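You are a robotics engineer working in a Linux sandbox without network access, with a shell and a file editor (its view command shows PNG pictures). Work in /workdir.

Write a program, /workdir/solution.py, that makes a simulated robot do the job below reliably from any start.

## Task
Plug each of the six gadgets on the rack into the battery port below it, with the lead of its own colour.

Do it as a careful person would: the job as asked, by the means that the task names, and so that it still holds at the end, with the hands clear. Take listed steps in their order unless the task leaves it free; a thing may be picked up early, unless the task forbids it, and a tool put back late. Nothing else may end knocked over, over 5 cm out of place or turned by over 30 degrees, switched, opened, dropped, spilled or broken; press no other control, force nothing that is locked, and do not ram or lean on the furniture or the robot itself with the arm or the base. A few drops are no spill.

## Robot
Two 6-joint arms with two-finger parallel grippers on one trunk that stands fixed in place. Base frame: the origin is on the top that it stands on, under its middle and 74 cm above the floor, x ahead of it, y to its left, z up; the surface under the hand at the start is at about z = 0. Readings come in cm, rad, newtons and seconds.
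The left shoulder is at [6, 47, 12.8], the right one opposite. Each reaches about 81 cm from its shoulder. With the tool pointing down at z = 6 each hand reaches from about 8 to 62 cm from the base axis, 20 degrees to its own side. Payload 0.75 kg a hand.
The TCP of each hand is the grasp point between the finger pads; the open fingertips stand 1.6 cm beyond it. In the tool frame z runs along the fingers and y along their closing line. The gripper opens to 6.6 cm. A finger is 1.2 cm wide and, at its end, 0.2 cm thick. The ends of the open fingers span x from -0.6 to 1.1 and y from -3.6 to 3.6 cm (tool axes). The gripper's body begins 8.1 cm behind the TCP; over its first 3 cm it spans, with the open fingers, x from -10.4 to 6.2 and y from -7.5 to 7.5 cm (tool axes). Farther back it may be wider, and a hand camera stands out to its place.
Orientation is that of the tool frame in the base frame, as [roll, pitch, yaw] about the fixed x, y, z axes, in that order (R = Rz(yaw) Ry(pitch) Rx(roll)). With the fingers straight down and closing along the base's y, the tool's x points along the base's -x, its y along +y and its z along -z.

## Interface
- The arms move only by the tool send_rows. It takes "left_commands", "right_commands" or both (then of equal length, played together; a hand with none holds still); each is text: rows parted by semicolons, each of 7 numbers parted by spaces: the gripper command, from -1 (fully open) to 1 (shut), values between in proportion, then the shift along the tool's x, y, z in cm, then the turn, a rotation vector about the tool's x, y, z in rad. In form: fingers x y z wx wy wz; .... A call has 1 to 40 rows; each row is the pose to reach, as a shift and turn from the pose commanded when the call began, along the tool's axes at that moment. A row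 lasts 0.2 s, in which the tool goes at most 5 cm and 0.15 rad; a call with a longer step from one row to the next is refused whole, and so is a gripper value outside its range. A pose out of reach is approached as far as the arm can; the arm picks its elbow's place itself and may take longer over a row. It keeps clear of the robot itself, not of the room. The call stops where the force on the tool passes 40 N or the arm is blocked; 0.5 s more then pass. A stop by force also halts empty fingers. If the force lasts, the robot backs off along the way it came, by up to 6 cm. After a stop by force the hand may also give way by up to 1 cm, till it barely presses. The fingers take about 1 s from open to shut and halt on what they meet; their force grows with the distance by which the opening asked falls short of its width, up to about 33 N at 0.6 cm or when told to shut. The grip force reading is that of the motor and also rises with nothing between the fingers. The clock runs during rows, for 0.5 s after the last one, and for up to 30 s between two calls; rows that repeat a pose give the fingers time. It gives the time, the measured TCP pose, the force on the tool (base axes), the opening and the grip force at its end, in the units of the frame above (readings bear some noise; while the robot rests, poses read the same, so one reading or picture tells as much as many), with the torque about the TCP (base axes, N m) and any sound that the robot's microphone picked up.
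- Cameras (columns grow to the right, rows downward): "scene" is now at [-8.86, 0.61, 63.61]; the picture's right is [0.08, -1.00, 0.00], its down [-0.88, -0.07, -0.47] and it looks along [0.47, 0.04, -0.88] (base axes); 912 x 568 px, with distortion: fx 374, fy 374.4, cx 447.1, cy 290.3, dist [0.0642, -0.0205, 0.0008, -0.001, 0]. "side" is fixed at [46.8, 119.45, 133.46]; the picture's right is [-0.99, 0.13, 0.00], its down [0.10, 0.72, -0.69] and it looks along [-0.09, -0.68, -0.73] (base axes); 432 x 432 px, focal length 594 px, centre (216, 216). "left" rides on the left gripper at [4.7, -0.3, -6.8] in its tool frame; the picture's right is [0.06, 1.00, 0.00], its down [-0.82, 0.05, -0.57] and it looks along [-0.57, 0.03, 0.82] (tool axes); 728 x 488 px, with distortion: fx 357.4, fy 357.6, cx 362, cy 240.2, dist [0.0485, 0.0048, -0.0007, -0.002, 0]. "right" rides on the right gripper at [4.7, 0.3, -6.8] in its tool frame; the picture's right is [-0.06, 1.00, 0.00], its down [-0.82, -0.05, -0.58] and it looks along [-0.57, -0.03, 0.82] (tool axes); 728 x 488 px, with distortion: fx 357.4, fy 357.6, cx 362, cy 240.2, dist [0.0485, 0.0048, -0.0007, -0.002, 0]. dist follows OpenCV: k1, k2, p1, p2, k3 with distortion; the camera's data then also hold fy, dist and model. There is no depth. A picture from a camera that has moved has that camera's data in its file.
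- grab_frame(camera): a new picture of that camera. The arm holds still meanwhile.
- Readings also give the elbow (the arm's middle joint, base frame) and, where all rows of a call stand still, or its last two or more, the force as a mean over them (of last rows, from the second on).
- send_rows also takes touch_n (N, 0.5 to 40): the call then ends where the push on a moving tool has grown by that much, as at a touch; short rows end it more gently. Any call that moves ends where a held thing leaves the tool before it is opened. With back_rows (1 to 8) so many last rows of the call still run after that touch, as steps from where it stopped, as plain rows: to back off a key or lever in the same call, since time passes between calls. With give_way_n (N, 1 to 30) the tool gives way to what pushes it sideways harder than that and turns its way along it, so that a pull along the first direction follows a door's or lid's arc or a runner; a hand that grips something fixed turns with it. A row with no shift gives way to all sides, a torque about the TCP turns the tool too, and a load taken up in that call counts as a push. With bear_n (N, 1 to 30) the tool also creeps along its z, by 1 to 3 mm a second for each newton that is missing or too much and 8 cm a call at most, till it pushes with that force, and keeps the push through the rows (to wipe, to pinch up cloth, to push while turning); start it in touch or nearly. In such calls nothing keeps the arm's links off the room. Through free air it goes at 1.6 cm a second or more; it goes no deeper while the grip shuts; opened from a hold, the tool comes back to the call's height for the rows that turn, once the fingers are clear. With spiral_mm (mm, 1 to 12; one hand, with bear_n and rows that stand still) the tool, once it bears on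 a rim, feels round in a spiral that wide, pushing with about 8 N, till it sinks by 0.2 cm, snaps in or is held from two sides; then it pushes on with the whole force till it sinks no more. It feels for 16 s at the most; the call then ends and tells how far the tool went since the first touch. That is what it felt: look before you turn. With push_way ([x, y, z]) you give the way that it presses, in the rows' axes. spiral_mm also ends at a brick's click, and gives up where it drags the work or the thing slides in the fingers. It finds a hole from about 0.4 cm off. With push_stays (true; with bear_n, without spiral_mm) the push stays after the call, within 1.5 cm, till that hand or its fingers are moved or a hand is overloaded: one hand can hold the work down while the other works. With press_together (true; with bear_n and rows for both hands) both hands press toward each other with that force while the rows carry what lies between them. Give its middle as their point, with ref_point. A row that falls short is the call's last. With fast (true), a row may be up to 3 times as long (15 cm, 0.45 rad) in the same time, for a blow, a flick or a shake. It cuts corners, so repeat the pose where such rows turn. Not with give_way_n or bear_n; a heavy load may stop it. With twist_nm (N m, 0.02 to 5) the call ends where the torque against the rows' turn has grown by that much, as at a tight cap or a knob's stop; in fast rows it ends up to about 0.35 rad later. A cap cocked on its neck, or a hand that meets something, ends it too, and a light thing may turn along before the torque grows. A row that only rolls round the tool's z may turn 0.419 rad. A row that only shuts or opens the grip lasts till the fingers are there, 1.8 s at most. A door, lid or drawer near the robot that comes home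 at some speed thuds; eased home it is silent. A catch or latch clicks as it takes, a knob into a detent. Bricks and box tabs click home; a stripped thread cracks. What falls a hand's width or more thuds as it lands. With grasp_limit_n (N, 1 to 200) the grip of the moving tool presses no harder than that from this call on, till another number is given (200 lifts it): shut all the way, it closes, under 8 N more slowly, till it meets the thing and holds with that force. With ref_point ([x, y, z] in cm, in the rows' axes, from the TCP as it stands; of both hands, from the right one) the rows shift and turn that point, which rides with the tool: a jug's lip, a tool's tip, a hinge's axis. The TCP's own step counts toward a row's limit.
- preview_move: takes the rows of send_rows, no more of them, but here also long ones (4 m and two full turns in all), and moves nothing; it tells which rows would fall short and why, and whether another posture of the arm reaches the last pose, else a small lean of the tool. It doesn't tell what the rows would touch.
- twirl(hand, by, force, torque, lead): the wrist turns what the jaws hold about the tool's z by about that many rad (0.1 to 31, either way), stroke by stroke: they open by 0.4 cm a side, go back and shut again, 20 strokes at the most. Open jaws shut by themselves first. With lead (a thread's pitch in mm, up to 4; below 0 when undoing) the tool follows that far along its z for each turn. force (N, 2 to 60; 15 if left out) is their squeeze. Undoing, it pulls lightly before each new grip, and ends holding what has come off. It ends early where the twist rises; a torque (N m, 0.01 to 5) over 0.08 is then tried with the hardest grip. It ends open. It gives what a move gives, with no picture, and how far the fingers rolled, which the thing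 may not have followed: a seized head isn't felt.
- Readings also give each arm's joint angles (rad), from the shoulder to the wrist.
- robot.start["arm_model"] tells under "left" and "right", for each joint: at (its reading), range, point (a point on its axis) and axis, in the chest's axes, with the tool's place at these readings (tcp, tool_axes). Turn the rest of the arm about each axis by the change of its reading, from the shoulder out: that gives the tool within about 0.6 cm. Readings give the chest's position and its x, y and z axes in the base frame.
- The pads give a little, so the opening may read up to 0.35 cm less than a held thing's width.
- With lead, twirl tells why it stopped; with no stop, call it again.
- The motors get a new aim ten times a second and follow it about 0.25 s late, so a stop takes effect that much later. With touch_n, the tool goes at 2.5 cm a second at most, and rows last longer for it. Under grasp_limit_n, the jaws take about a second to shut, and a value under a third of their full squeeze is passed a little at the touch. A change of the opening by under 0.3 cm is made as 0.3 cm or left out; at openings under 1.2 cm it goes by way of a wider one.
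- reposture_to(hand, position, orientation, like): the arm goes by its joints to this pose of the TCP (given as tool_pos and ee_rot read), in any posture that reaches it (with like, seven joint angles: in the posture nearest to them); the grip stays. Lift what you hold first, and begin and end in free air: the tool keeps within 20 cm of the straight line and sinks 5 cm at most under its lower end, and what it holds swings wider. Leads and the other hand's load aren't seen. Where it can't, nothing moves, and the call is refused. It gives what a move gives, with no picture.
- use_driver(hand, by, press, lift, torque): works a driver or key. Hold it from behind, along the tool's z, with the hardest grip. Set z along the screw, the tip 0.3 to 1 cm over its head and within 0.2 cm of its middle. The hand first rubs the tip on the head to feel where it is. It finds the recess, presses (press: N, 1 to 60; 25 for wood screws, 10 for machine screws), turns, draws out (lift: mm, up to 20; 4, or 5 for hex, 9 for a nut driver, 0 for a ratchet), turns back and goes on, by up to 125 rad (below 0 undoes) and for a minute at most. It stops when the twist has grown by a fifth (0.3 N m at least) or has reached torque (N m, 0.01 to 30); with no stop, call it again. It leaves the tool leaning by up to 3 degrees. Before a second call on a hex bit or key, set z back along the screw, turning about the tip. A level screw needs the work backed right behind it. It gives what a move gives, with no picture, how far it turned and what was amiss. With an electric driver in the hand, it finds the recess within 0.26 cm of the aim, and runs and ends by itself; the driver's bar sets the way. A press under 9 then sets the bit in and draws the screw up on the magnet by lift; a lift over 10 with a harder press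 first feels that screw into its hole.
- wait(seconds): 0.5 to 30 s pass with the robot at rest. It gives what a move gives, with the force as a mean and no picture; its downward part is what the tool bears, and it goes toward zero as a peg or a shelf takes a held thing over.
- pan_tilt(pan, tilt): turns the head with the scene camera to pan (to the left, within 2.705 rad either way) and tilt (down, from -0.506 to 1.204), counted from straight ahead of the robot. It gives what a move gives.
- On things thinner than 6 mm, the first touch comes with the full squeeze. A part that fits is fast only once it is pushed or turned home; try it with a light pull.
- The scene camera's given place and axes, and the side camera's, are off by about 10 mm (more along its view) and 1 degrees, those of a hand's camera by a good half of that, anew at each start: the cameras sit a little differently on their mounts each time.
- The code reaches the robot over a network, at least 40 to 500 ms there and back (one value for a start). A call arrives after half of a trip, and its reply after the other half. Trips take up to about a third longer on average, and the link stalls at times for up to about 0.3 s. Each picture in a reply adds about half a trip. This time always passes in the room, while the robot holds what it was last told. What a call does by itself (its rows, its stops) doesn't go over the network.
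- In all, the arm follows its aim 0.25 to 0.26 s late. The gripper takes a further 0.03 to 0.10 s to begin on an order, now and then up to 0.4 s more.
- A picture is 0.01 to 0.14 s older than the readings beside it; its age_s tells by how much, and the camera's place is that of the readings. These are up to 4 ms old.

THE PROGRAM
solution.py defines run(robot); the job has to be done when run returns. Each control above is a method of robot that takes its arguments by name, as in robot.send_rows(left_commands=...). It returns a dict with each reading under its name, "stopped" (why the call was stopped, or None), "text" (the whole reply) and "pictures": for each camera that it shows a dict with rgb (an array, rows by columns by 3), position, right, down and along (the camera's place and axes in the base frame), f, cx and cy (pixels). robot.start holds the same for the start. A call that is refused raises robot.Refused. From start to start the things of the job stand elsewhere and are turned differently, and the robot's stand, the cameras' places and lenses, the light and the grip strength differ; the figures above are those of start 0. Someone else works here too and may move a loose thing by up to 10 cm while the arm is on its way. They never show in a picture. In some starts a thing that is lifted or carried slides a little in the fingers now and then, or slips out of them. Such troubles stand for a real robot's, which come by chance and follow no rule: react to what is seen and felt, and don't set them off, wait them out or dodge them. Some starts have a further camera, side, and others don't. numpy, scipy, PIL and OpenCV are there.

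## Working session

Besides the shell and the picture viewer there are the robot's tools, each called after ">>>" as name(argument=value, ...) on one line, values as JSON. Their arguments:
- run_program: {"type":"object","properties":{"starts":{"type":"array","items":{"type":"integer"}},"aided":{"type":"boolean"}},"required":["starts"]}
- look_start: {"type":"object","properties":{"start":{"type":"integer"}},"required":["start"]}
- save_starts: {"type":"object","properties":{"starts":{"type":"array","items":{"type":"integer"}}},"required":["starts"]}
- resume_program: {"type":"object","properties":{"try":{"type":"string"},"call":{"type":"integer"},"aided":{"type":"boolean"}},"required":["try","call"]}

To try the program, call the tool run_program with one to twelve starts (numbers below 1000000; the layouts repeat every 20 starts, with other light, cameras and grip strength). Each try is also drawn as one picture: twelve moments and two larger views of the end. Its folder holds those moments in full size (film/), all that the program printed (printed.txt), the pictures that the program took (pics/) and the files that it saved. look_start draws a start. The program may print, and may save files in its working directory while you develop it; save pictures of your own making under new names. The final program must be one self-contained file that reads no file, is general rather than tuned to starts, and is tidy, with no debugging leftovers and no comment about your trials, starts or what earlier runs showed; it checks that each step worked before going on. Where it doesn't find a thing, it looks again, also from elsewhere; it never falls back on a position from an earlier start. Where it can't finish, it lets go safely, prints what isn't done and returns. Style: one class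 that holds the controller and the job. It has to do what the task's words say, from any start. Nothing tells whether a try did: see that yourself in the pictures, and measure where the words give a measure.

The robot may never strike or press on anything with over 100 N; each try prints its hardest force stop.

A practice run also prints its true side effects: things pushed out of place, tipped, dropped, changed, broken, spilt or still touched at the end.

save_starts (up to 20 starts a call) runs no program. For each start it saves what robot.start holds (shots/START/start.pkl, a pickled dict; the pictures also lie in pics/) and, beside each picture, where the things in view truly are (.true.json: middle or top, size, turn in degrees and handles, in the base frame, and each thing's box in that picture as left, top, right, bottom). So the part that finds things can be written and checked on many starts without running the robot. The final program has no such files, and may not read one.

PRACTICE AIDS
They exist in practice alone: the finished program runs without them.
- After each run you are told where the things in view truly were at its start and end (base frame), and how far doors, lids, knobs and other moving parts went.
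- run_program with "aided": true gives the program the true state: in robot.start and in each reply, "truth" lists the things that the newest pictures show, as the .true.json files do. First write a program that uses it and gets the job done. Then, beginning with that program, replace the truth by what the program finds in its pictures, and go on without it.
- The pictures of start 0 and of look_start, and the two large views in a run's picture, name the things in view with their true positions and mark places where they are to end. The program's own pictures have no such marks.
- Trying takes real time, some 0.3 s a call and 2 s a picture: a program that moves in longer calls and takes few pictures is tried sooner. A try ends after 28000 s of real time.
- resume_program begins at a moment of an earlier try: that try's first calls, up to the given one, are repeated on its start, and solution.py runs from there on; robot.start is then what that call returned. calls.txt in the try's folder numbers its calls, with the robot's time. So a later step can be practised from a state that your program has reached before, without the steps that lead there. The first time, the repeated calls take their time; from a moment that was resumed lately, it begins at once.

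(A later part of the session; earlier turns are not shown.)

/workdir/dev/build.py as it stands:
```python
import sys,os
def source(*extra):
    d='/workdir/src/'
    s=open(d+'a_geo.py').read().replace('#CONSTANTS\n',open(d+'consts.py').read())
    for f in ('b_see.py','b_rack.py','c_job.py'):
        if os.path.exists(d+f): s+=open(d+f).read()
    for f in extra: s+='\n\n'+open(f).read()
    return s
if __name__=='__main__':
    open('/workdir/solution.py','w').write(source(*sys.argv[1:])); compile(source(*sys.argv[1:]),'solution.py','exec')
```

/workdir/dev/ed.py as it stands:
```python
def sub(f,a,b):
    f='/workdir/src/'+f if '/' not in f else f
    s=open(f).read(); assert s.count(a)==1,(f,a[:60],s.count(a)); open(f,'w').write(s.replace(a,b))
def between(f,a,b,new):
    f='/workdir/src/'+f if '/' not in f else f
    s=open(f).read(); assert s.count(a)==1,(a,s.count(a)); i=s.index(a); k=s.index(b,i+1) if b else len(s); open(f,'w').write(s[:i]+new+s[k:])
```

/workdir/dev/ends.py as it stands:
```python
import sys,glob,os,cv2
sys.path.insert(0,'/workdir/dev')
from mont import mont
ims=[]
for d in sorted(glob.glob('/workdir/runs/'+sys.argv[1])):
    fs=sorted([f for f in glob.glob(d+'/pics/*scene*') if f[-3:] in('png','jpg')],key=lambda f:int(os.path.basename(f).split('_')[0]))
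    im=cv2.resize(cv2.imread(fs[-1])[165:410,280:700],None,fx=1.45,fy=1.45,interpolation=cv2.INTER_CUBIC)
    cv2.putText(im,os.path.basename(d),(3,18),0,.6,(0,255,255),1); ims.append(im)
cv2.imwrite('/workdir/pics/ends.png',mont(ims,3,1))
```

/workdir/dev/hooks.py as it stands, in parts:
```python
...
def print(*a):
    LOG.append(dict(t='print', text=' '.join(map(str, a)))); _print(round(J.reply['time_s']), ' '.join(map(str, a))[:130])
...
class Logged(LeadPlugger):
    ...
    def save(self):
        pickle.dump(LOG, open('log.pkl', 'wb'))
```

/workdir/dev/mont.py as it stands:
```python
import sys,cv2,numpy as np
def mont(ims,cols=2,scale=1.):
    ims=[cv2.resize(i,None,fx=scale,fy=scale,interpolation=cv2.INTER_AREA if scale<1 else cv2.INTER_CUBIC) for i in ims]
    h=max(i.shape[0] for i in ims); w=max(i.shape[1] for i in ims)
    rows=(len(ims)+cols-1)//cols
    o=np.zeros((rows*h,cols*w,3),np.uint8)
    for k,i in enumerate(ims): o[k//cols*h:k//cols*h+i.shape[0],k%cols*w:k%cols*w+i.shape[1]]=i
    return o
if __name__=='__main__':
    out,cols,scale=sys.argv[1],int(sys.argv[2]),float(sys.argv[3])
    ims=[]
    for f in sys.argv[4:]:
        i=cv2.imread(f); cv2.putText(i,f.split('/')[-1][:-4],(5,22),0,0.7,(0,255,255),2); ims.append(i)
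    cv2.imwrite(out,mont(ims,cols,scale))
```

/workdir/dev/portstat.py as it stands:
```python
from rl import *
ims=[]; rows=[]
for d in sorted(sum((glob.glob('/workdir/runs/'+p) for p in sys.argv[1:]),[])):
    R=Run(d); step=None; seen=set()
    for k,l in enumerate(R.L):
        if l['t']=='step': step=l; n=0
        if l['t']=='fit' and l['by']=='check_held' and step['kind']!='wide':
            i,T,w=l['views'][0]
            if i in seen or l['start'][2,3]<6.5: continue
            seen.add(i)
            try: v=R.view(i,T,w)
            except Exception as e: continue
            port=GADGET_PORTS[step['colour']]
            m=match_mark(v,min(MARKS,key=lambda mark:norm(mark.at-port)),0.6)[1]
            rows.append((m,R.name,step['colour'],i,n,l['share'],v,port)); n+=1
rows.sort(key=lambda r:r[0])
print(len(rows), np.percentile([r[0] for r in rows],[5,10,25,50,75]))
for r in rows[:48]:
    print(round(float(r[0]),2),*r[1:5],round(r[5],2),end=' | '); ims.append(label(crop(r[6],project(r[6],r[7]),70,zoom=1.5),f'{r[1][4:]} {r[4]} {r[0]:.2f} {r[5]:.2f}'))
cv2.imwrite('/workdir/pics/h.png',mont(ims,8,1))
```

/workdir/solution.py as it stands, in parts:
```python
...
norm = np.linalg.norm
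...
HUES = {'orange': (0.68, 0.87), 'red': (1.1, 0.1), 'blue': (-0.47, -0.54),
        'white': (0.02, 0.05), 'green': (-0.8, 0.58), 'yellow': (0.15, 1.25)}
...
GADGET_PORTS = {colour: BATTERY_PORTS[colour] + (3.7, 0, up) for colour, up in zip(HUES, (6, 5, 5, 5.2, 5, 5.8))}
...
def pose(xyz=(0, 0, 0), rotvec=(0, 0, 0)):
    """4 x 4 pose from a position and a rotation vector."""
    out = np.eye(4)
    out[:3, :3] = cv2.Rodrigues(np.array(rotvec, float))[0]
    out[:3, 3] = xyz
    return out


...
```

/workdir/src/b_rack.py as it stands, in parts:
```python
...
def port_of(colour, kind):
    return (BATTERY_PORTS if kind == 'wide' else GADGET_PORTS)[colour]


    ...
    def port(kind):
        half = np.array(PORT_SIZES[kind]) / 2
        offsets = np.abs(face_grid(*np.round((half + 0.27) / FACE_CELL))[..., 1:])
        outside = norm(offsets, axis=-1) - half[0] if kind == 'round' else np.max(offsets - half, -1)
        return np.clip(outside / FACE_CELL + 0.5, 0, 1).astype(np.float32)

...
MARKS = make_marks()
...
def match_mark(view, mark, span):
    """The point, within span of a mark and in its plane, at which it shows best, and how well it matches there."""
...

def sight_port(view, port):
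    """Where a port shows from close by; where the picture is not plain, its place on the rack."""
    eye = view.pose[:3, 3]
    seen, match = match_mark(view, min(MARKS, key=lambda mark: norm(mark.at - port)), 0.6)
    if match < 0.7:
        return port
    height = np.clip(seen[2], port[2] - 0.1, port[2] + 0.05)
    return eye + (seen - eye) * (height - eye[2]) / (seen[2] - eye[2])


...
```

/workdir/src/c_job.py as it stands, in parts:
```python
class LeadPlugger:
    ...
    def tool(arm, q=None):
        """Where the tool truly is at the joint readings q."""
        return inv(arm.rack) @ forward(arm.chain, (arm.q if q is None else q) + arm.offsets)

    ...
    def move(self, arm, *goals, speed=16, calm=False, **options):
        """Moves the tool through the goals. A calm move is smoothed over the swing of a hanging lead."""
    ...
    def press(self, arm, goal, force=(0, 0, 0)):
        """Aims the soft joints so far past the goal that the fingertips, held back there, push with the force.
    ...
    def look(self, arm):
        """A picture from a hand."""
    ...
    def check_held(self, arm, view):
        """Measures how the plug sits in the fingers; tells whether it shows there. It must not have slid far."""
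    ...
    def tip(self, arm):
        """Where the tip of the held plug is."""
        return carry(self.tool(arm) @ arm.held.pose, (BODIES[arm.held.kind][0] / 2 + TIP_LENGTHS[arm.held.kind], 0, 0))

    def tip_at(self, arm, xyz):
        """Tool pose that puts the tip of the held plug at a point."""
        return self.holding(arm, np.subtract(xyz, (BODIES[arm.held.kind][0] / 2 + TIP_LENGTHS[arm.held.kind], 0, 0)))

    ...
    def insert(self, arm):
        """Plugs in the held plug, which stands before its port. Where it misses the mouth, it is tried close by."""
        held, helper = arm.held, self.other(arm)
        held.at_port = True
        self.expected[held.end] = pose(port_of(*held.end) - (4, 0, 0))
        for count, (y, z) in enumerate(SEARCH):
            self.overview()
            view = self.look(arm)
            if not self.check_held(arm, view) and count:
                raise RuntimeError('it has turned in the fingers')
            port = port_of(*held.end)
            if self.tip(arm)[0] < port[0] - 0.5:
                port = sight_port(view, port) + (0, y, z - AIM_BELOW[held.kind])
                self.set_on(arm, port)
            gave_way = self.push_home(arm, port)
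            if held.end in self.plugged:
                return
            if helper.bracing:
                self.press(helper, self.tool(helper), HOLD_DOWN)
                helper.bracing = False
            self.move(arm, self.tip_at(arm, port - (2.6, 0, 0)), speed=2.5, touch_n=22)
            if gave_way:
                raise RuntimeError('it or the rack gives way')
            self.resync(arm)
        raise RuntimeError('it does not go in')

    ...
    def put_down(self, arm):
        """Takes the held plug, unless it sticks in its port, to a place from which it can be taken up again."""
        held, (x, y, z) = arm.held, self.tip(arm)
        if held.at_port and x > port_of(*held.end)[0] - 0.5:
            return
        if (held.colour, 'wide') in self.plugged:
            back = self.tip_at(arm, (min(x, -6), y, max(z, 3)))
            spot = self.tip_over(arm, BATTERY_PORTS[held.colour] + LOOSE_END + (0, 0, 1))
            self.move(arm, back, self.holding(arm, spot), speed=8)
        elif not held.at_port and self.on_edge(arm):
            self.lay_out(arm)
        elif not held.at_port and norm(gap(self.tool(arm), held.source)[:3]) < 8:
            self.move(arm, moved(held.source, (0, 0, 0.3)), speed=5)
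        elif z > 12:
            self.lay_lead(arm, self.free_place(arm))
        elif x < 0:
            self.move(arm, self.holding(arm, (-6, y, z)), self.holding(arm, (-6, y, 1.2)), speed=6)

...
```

View /workdir/pics/h.png

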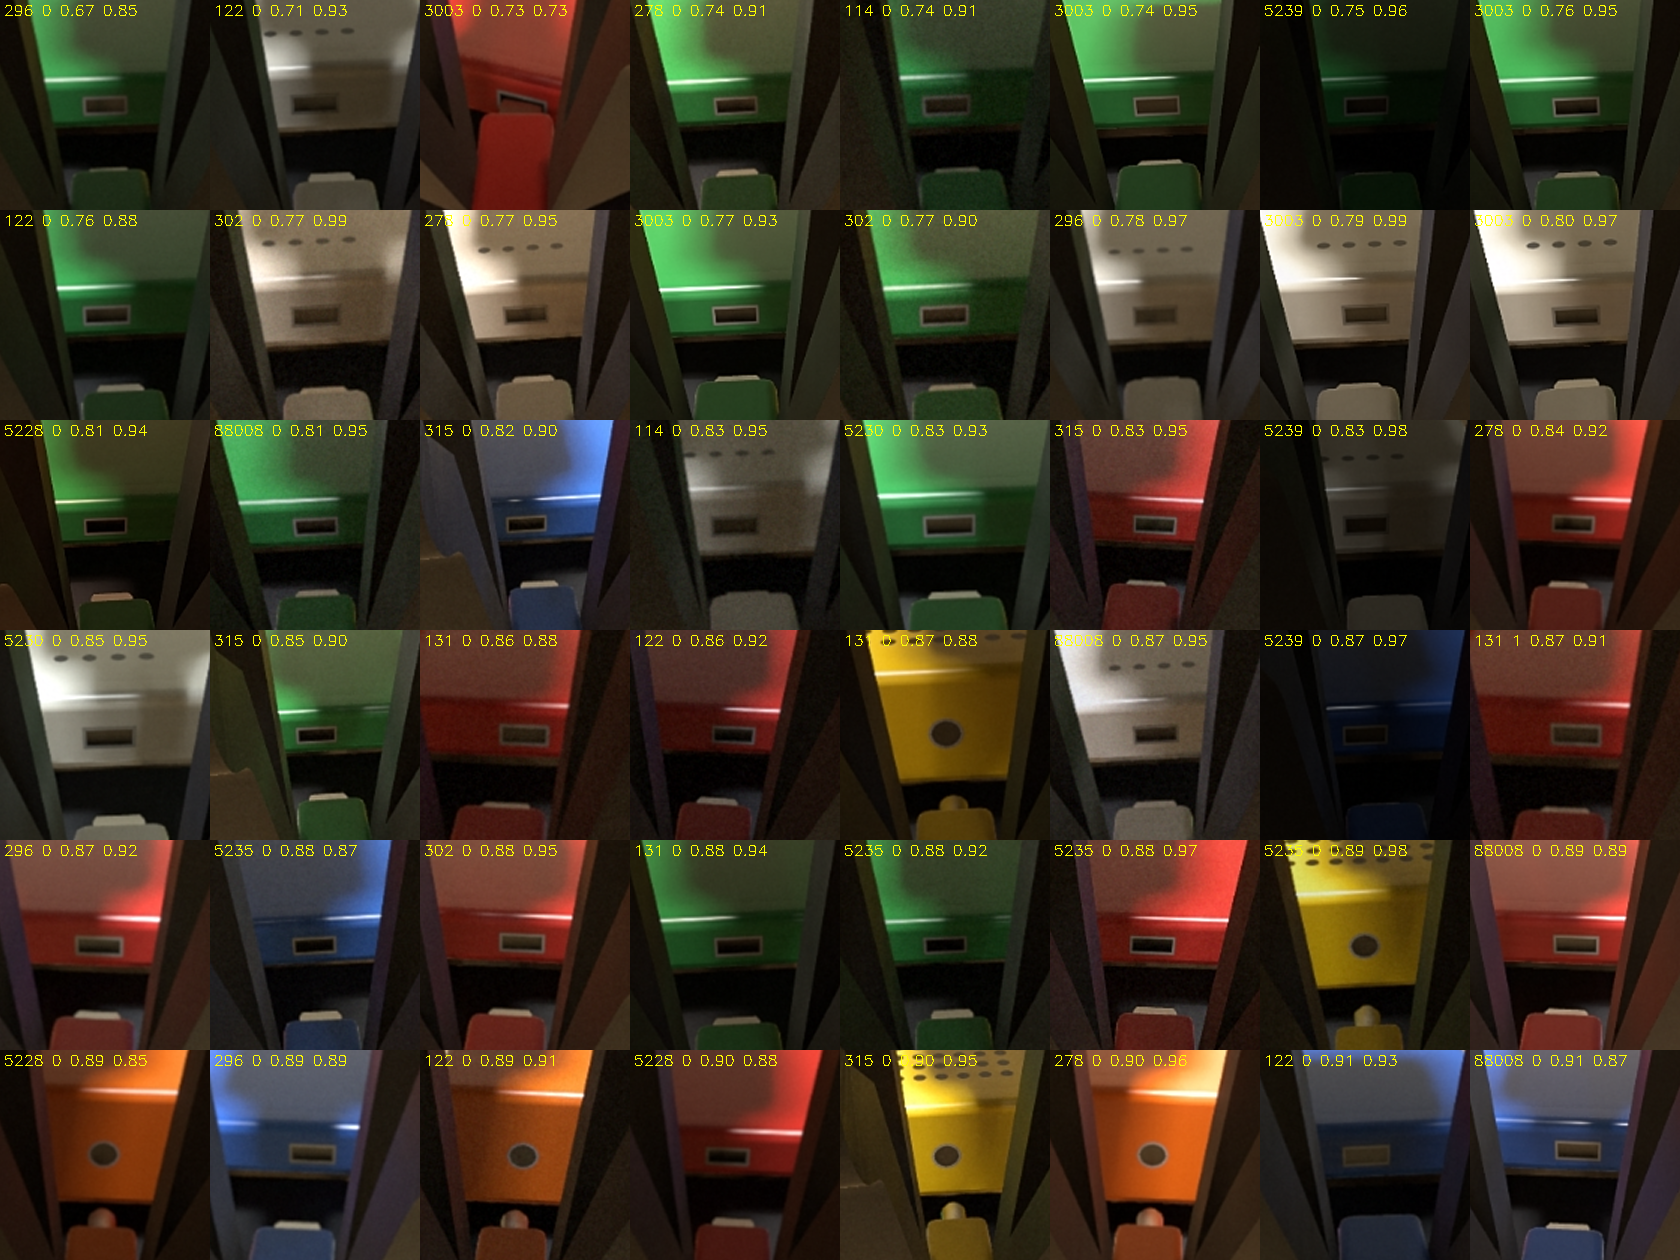

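```bash
cd /workdir && python3 - <<'EOF'
import sys; sys.path.insert(0,'dev')
from ed import *
sub('b_rack.py','''def sight_port(view, port):
''','''def mark_at(point):
    return min(MARKS, key=lambda mark: norm(mark.at - point))


def drags_gadget(view, colour, kind):
    """Whether a plug that was drawn back from a gadget sticks in it and has taken it along, port and all."""
    return kind != 'wide' and match_mark(view, mark_at(GADGET_PORTS[colour]), 0.6)[1] < 0.6


def sight_port(view, port):
''')
sub('b_rack.py',"match_mark(view, min(MARKS, key=lambda mark: norm(mark.at - port)), 0.6)","match_mark(view, mark_at(port), 0.6)")
sub('c_job.py',"""        held.at_port = True
""","""        held.at_port, gave_way = True, False
""")
sub('c_job.py',"""            if not self.check_held(arm, view) and count:
                raise RuntimeError('it has turned in the fingers')
""","""            firm = self.check_held(arm, view) and not gave_way
            if count and not firm and not drags_gadget(view, *held.end):
                raise RuntimeError('it turns in the fingers, or the rack gives way')
""")
sub('c_job.py',"""            if gave_way:
                raise RuntimeError('it or the rack gives way')
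""","")
sub('c_job.py','''        """Takes the held plug, unless it sticks in its port, to a place from which it can be taken up again."""
        held, (x, y, z) = arm.held, self.tip(arm)
        if held.at_port and x > port_of(*held.end)[0] - 0.5:
            return
        if (held.colour''','''        """Takes the held plug to a place from which it can be taken up again. One that sticks stays in its port."""
        held, (x, y, z) = arm.held, self.tip(arm)
        if held.at_port and x > port_of(*held.end)[0] - 0.5:
            return
        if held.at_port and drags_gadget(self.look(arm), *held.end):
            self.move(arm, self.tip_at(arm, port_of(*held.end)), speed=2.5, touch_n=22)
        elif (held.colour''')
EOF
cat > dev/inject6.py <<'EOF'
class Halfway(Logged):
    """each gadget plug: first push only 4..7 N, then reported as missed / gave way"""
    done = None
    def push_home(self, arm, port):
        if self.done is None: self.done = set(); self.k = int(abs(self.robot.start['left_tool_pos'][1] * 100))
        i = list(HUES).index(arm.held.colour) + self.k
        if arm.held.kind != 'wide' and arm.held.end not in self.done:
            self.done.add(arm.held.end); off = self.tip(arm) - port
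            self.press(arm, pose(port) @ self.tip_at(arm, (max(off[0], 0) + 0.25, *off[1:] / 2)), (4 + i % 3, 0, 0)); self.press(arm, self.tool(arm))
            if arm.held.end not in self.plugged: print(arm.held.colour, 'CUT', i % 2)
            return bool(i % 2)
        return super().push_home(arm, port)
_dg = drags_gadget
def drags_gadget(view, colour, kind):
    if kind != 'wide': print('port', round(float(match_mark(view, mark_at(GADGET_PORTS[colour]), 0.6)[1]), 2))
    return _dg(view, colour, kind)
def run(robot):
    global J
    J = Halfway(robot)
    try: J.run()
    finally: J.save()
EOF
python3 dev/build.py && cp solution.py solution_v041.py && python3 dev/build.py dev/hooks.py dev/inject6.py
```

```text
(no output)
```

>>> run_program(starts=[296,315,88008,5239])

```text
start 296: the program ran to its end; ended at 989 s after 540 calls; force stops 0; side effects: none; picture: runs/041_start296/film.png
truly, at the start (base frame, cm): orange lead middle [35.8, 28.0, 0.9]; orange wide plug middle [49.3, 30.8, 1.2], turned -83.0 degrees; orange round plug middle [42.1, 27.1, 1.2], turned -83.0 degrees; red lead middle [34.5, -36.8, 0.9]; red wide plug middle [48.2, -35.3, 1.2], turned -89.0 degrees; red narrow plug middle [40.6, -38.3, 1.2], turned -88.0 degrees; blue lead middle [34.2, 40.1, 0.9]; blue wide plug middle [47.7, 42.9, 1.2], turned -83.0 degrees; blue narrow plug middle [40.4, 39.1, 1.2], turned -83.0 degrees; white lead middle [34.7, -42.8, 0.9]; white wide plug middle [48.4, -41.4, 1.2], turned -89.0 degrees; white narrow plug middle [40.7, -44.4, 1.2], turned -88.0 degrees; green lead middle [35.0, 34.1, 0.9]; green wide plug middle [48.5, 36.9, 1.2], turned -83.0 degrees; green narrow plug middle [41.2, 33.1, 1.2], turned -83.0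 degrees; yellow lead middle [34.4, -30.7, 0.9]
truly, at the end (base frame, cm): orange lead middle [27.8, 13.7, 4.5]; orange wide plug middle [34.3, 16.7, 3.0], turned -91.0 degrees; orange round plug middle [38.3, 16.7, 8.9], turned -89.0 degrees; red lead middle [28.0, 7.1, 3.6]; red wide plug middle [34.5, 10.3, 3.0], turned -91.0 degrees; red narrow plug middle [38.2, 10.2, 7.9], turned -82.0 degrees; blue lead middle [28.2, -0.5, 3.6]; blue wide plug middle [34.7, 2.7, 3.0], turned -90.0 degrees; blue narrow plug middle [38.3, 2.6, 7.9], turned -83.0 degrees; white lead middle [28.4, -7.7, 4.0]; white wide plug middle [34.9, -4.6, 3.0], turned -91.0 degrees; white narrow plug middle [38.6, -4.8, 8.1], turned -85.0 degrees; green lead middle [28.8, -15.6, 3.3]; green wide plug middle [35.1, -11.9, 3.0], turned -91.0 degrees; green narrow plug middle [38.7, -12.3, 7.8], turned -78.0 degrees; yellow lead middle [28.9, -22.5, 4.2]
285 yellow CUT 0
484 green CUT 1
486 port 0.0
588 white CUT 0
715 blue CUT 1
717 port 0.26
778 red CUT 0
920 orange CUT 1
923 port 0.0
988 All six gadgets are plugged in.

start 315: the program ran to its end; ended at 1076 s after 599 calls; force stops 0; side effects: none; picture: runs/041_start315/film.png
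truly, at the start (base frame, cm): orange lead middle [26.9, 18.5, 0.9]; orange wide plug middle [40.6, 19.4, 1.2], turned -91.0 degrees; orange round plug middle [33.0, 16.7, 1.2], turned -91.0 degrees; red lead middle [26.0, -47.1, 0.9]; red wide plug middle [39.7, -46.5, 1.2], turned -92.0 degrees; red narrow plug middle [31.9, -49.0, 1.2], turned -92.0 degrees; blue lead middle [27.0, 30.7, 0.9]; blue wide plug middle [40.8, 31.6, 1.2], turned -91.0 degrees; blue narrow plug middle [33.0, 28.9, 1.2], turned -91.0 degrees; white lead middle [25.7, -53.1, 0.9]; white wide plug middle [39.5, -52.6, 1.2], turned -92.0 degrees; white narrow plug middle [31.7, -55.1, 1.2], turned -92.0 degrees; green lead middle [27.0, 24.7, 0.9]; green wide plug middle [40.7, 25.5, 1.2], turned -91.0 degrees; green narrow plug middle [32.9, 22.8, 1.2], turned -91.0 degrees; yellow lead middle [26.2, -41.0, 0.9]
truly, at the end (base frame, cm): orange lead middle [23.2, 5.5, 4.2]; orange wide plug middle [30.1, 7.8, 3.0], turned -97.0 degrees; orange round plug middle [33.9, 7.2, 8.8], turned -96.0 degrees; red lead middle [22.4, -0.8, 3.5]; red wide plug middle [29.4, 1.4, 3.0], turned -98.0 degrees; red narrow plug middle [33.0, 0.9, 7.8], turned -90.0 degrees; blue lead middle [21.5, -8.1, 3.7]; blue wide plug middle [28.6, -6.2, 3.0], turned -98.0 degrees; blue narrow plug middle [32.2, -6.8, 7.9], turned -91.0 degrees; white lead middle [21.0, -15.8, 3.9]; white wide plug middle [27.8, -13.4, 3.0], turned -99.0 degrees; white narrow plug middle [31.4, -14.1, 8.1], turned -89.0 degrees; green lead middle [20.6, -23.5, 2.9]; green wide plug middle [27.1, -20.6, 3.0], turned -99.0 degrees; green narrow plug middle [30.6, -21.5, 7.8], turned -85.0 degrees; yellow lead middle [19.5,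 -30.2, 4.1]
150 yellow CUT 0
326 green CUT 1
328 port 0.0
449 white CUT 0
640 blue wide plug: stopped in row 5 (right hand): the force on the tool changed by as much as was asked; the commanded pose now lies 
710 blue CUT 1
712 port 0.28
879 red CUT 0
1005 orange CUT 1
1007 port 0.0
1076 All six gadgets are plugged in.

start 88008: the program ran to its end; ended at 1067 s after 579 calls; force stops 0; side effects: none; picture: runs/041_start88008/film.png
truly, at the start (base frame, cm): orange lead middle [33.6, 28.3, 0.9]; orange wide plug middle [47.3, 29.8, 1.2], turned -88.0 degrees; orange round plug middle [39.8, 26.8, 1.2], turned -88.0 degrees; red lead middle [33.4, -36.8, 0.9]; red wide plug middle [47.0, -34.4, 1.2], turned -85.0 degrees; red narrow plug middle [39.6, -37.9, 1.2], turned -85.0 degrees; blue lead middle [33.2, 40.6, 0.9]; blue wide plug middle [47.0, 42.0, 1.2], turned -88.0 degrees; blue narrow plug middle [39.3, 39.0, 1.2], turned -88.0 degrees; white lead middle [34.0, -42.8, 0.9]; white wide plug middle [47.6, -40.5, 1.2], turned -85.0 degrees; white narrow plug middle [40.1, -44.0, 1.2], turned -85.0 degrees; green lead middle [33.4, 34.5, 0.9]; green wide plug middle [47.1, 35.9, 1.2], turned -88.0 degrees; green narrow plug middle [39.5, 32.9, 1.2], turned -88.0 degrees; yellow lead middle [32.8, -30.7, 0.9]
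truly, at the end (base frame, cm): orange lead middle [25.1, 12.9, 4.4]; orange wide plug middle [31.4, 16.2, 3.0], turned -90.0 degrees; orange round plug middle [35.4, 16.3, 8.9], turned -87.0 degrees; red lead middle [25.2, 6.7, 3.6]; red wide plug middle [31.8, 9.8, 3.0], turned -89.0 degrees; red narrow plug middle [35.5, 9.9, 7.9], turned -84.0 degrees; blue lead middle [25.7, -1.1, 3.6]; blue wide plug middle [32.1, 2.2, 3.0], turned -89.0 degrees; blue narrow plug middle [35.8, 2.1, 7.9], turned -83.0 degrees; white lead middle [26.0, -8.5, 4.0]; white wide plug middle [32.4, -5.1, 3.0], turned -89.0 degrees; white narrow plug middle [36.1, -5.2, 8.1], turned -82.0 degrees; green lead middle [26.3, -15.5, 3.6]; green wide plug middle [32.7, -12.4, 3.0], turned -90.0 degrees; green narrow plug middle [36.5, -12.5, 7.9], turned -84.0 degrees; yellow lead middle [26.7, -22.9, 4.2]
291 yellow CUT 1
293 port 0.0
492 green CUT 0
609 white CUT 1
611 port 0.0
723 blue CUT 0
873 red CUT 1
875 port 0.28
1007 orange CUT 0
1066 All six gadgets are plugged in.

start 5239: the program ran to its end; ended at 1337 s after 605 calls; force stops 0; side effects: none; picture: runs/041_start5239/film.png
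truly, at the start (base frame, cm): orange lead middle [34.6, 23.7, 0.9]; orange wide plug middle [48.4, 24.9, 1.2], turned -89.0 degrees; orange round plug middle [40.8, 22.0, 1.2], turned -89.0 degrees; red lead middle [35.5, -41.4, 0.9]; red wide plug middle [49.3, -40.6, 1.2], turned -91.0 degrees; red narrow plug middle [41.5, -43.3, 1.2], turned -91.0 degrees; blue lead middle [34.5, 35.9, 0.9]; blue wide plug middle [48.2, 37.1, 1.2], turned -89.0 degrees; blue narrow plug middle [40.5, 34.2, 1.2], turned -89.0 degrees; white lead middle [35.4, -47.5, 0.9]; white wide plug middle [49.1, -46.7, 1.2], turned -91.0 degrees; white narrow plug middle [41.4, -49.4, 1.2], turned -91.0 degrees; green lead middle [34.6, 29.8, 0.9]; green wide plug middle [48.3, 31.0, 1.2], turned -89.0 degrees; green narrow plug middle [40.6, 28.1, 1.2], turned -89.0 degrees; yellow lead middle [35.7, -35.3, 0.9]
truly, at the end (base frame, cm): orange lead middle [23.9, 8.6, 4.3]; orange wide plug middle [30.3, 11.8, 3.0], turned -88.0 degrees; orange round plug middle [34.2, 11.9, 8.8], turned -87.0 degrees; red lead middle [24.1, 2.2, 3.8]; red wide plug middle [30.6, 5.5, 3.0], turned -88.0 degrees; red narrow plug middle [34.3, 5.6, 7.9], turned -86.0 degrees; blue lead middle [24.5, -5.4, 3.8]; blue wide plug middle [31.0, -2.1, 3.0], turned -89.0 degrees; blue narrow plug middle [34.7, -2.2, 7.9], turned -84.0 degrees; white lead middle [24.9, -12.7, 4.0]; white wide plug middle [31.3, -9.4, 3.0], turned -90.0 degrees; white narrow plug middle [35.0, -9.5, 8.1], turned -83.0 degrees; green lead middle [25.3, -19.9, 3.7]; green wide plug middle [31.7, -16.7, 3.0], turned -90.0 degrees; green narrow plug middle [35.4, -16.8, 7.9], turned -84.0 degrees; yellow lead middle [25.8, -27.5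, 4.3]
197 yellow CUT 0
422 green CUT 1
424 port 0.14
577 white CUT 0
625 blue wide plug: stopped in row 10 (left hand): the held thing left the tool; the commanded pose is now the measured one
745 blue CUT 1
747 port 0.0
946 red CUT 0
995 orange wide plug: stopped in row 10 (left hand): the held thing left the tool; the commanded pose is now the measured one
1127 orange CUT 1
1129 port 0.94
1129 orange round plug: it turns in the fingers, or the rack gives way
1129 port 0.94
1336 All six gadgets are plugged in.
```

```bash
cd /workdir/dev; python3 portstat.py '041*' | cut -c1-1200; cd ..; python3 dev/ends.py '041*'; python3 -c "
import cv2,numpy as np
a=cv2.imread('pics/h.png')[:630]; b=cv2.imread('pics/ends.png'); b=cv2.resize(b,(a.shape[1],int(b.shape[0]*a.shape[1]/b.shape[1])))
cv2.imwrite('pics/h.png',np.vstack([a,b]))"
```

```text
51 [0.   0.   0.2  0.8  0.91]
0.0 041_296 green 61 1 0.83 | 0.0 041_296 white 75 1 0.91 | 0.0 041_296 orange 112 1 0.84 | 0.0 041_315 yellow 34 1 0.73 | 0.0 041_315 green 52 1 0.92 | 0.0 041_315 red 107 1 0.8 | 0.0 041_315 orange 121 1 0.83 | 0.0 041_5239 blue 83 1 0.79 | 0.0 041_5239 red 101 1 0.91 | 0.0 041_88008 yellow 43 1 0.76 | 0.0 041_88008 green 61 1 0.93 | 0.0 041_88008 white 75 1 0.97 | 0.14 041_5239 green 51 1 0.88 | 0.26 041_296 blue 89 1 0.91 | 0.26 041_296 red 97 1 0.81 | 0.28 041_88008 red 99 1 0.83 | 0.28 041_315 blue 89 1 0.87 | 0.29 041_88008 blue 91 2 0.68 | 0.3 041_88008 blue 89 1 0.73 | 0.36 041_296 yellow 43 1 0.75 | 0.39 041_88008 orange 114 1 0.71 | 0.43 041_5239 white 65 1 0.95 | 0.63 041_315 white 66 1 0.92 | 0.72 041_296 green 59 0 0.9 | 0.79 041_88008 green 59 0 0.93 | 0.8 041_5239 green 49 0 0.98 | 0.8 041_296 white 73 0 0.96 | 0.8 041_315 red 105 0 0.95 | 0.83 041_5239 white 63 0 0.97 | 0.84 041_315 green 50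 0 0.9 | 0.85 041_296 red 95 0 0.93 | 0.86 041_315 blue 87 0 0.9 | 0.87 041_88008 white 73 0 0.96 | 0.88 041_88008 red 97 0 0.9 | 0.88 041_5239 blue 81 0 0.96 | 0.9 041_315 yellow 32 0 0.96 | 0.91 041_5239 yellow 33 1 0.96 | 0.91 041_296 blue 87 0 0.87 | 0.92 041_88008 orange 11
```

View /workdir/pics/h.png

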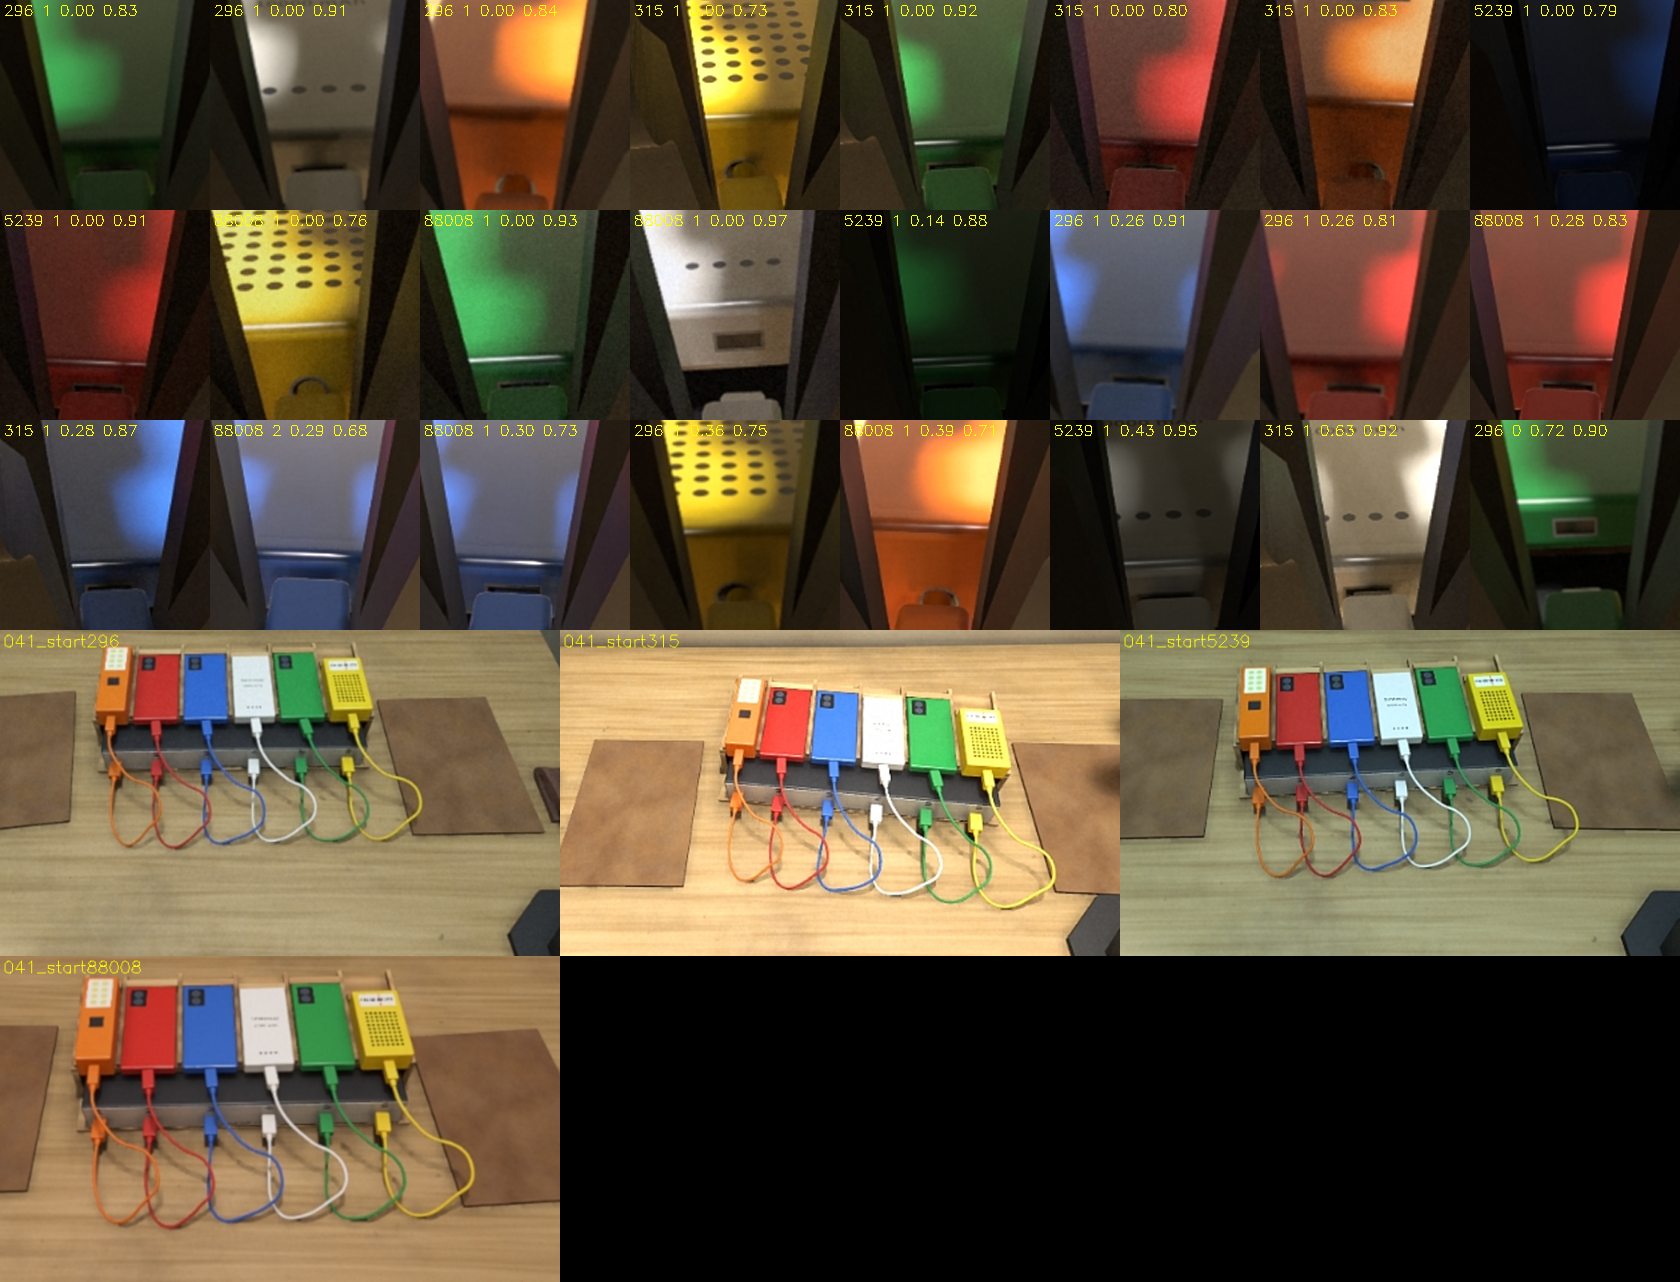

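```bash
cd /workdir && python3 - <<'EOF'
import sys; sys.path.insert(0,'dev')
from ed import *
sub('b_rack.py',"0.6)[1] < 0.6","0.6)[1] < 0.7")
EOF
python3 dev/build.py && cp solution.py solution_v042.py && rm -rf src_v042 && cp -r src src_v042; awk 'length>120' solution.py; wc -l solution.py; python3 -m pyflakes solution.py 2>&1 | head; grep -nE "truth|pickle|open\(|debug|LOG" solution.py; python3 -c "
import random; random.seed(4217); r=list(range(20)); random.shuffle(r); print([random.randrange(300,49000)*20+k for k in r])"
```

```text
1241 solution.py
python3.13: No module named pyflakes
[734200, 731647, 780554, 107642, 908775, 16448, 500031, 674601, 760136, 744078, 754745, 82379, 80292, 468357, 643844, 770653, 185729, 784843, 72726, 600230]
```

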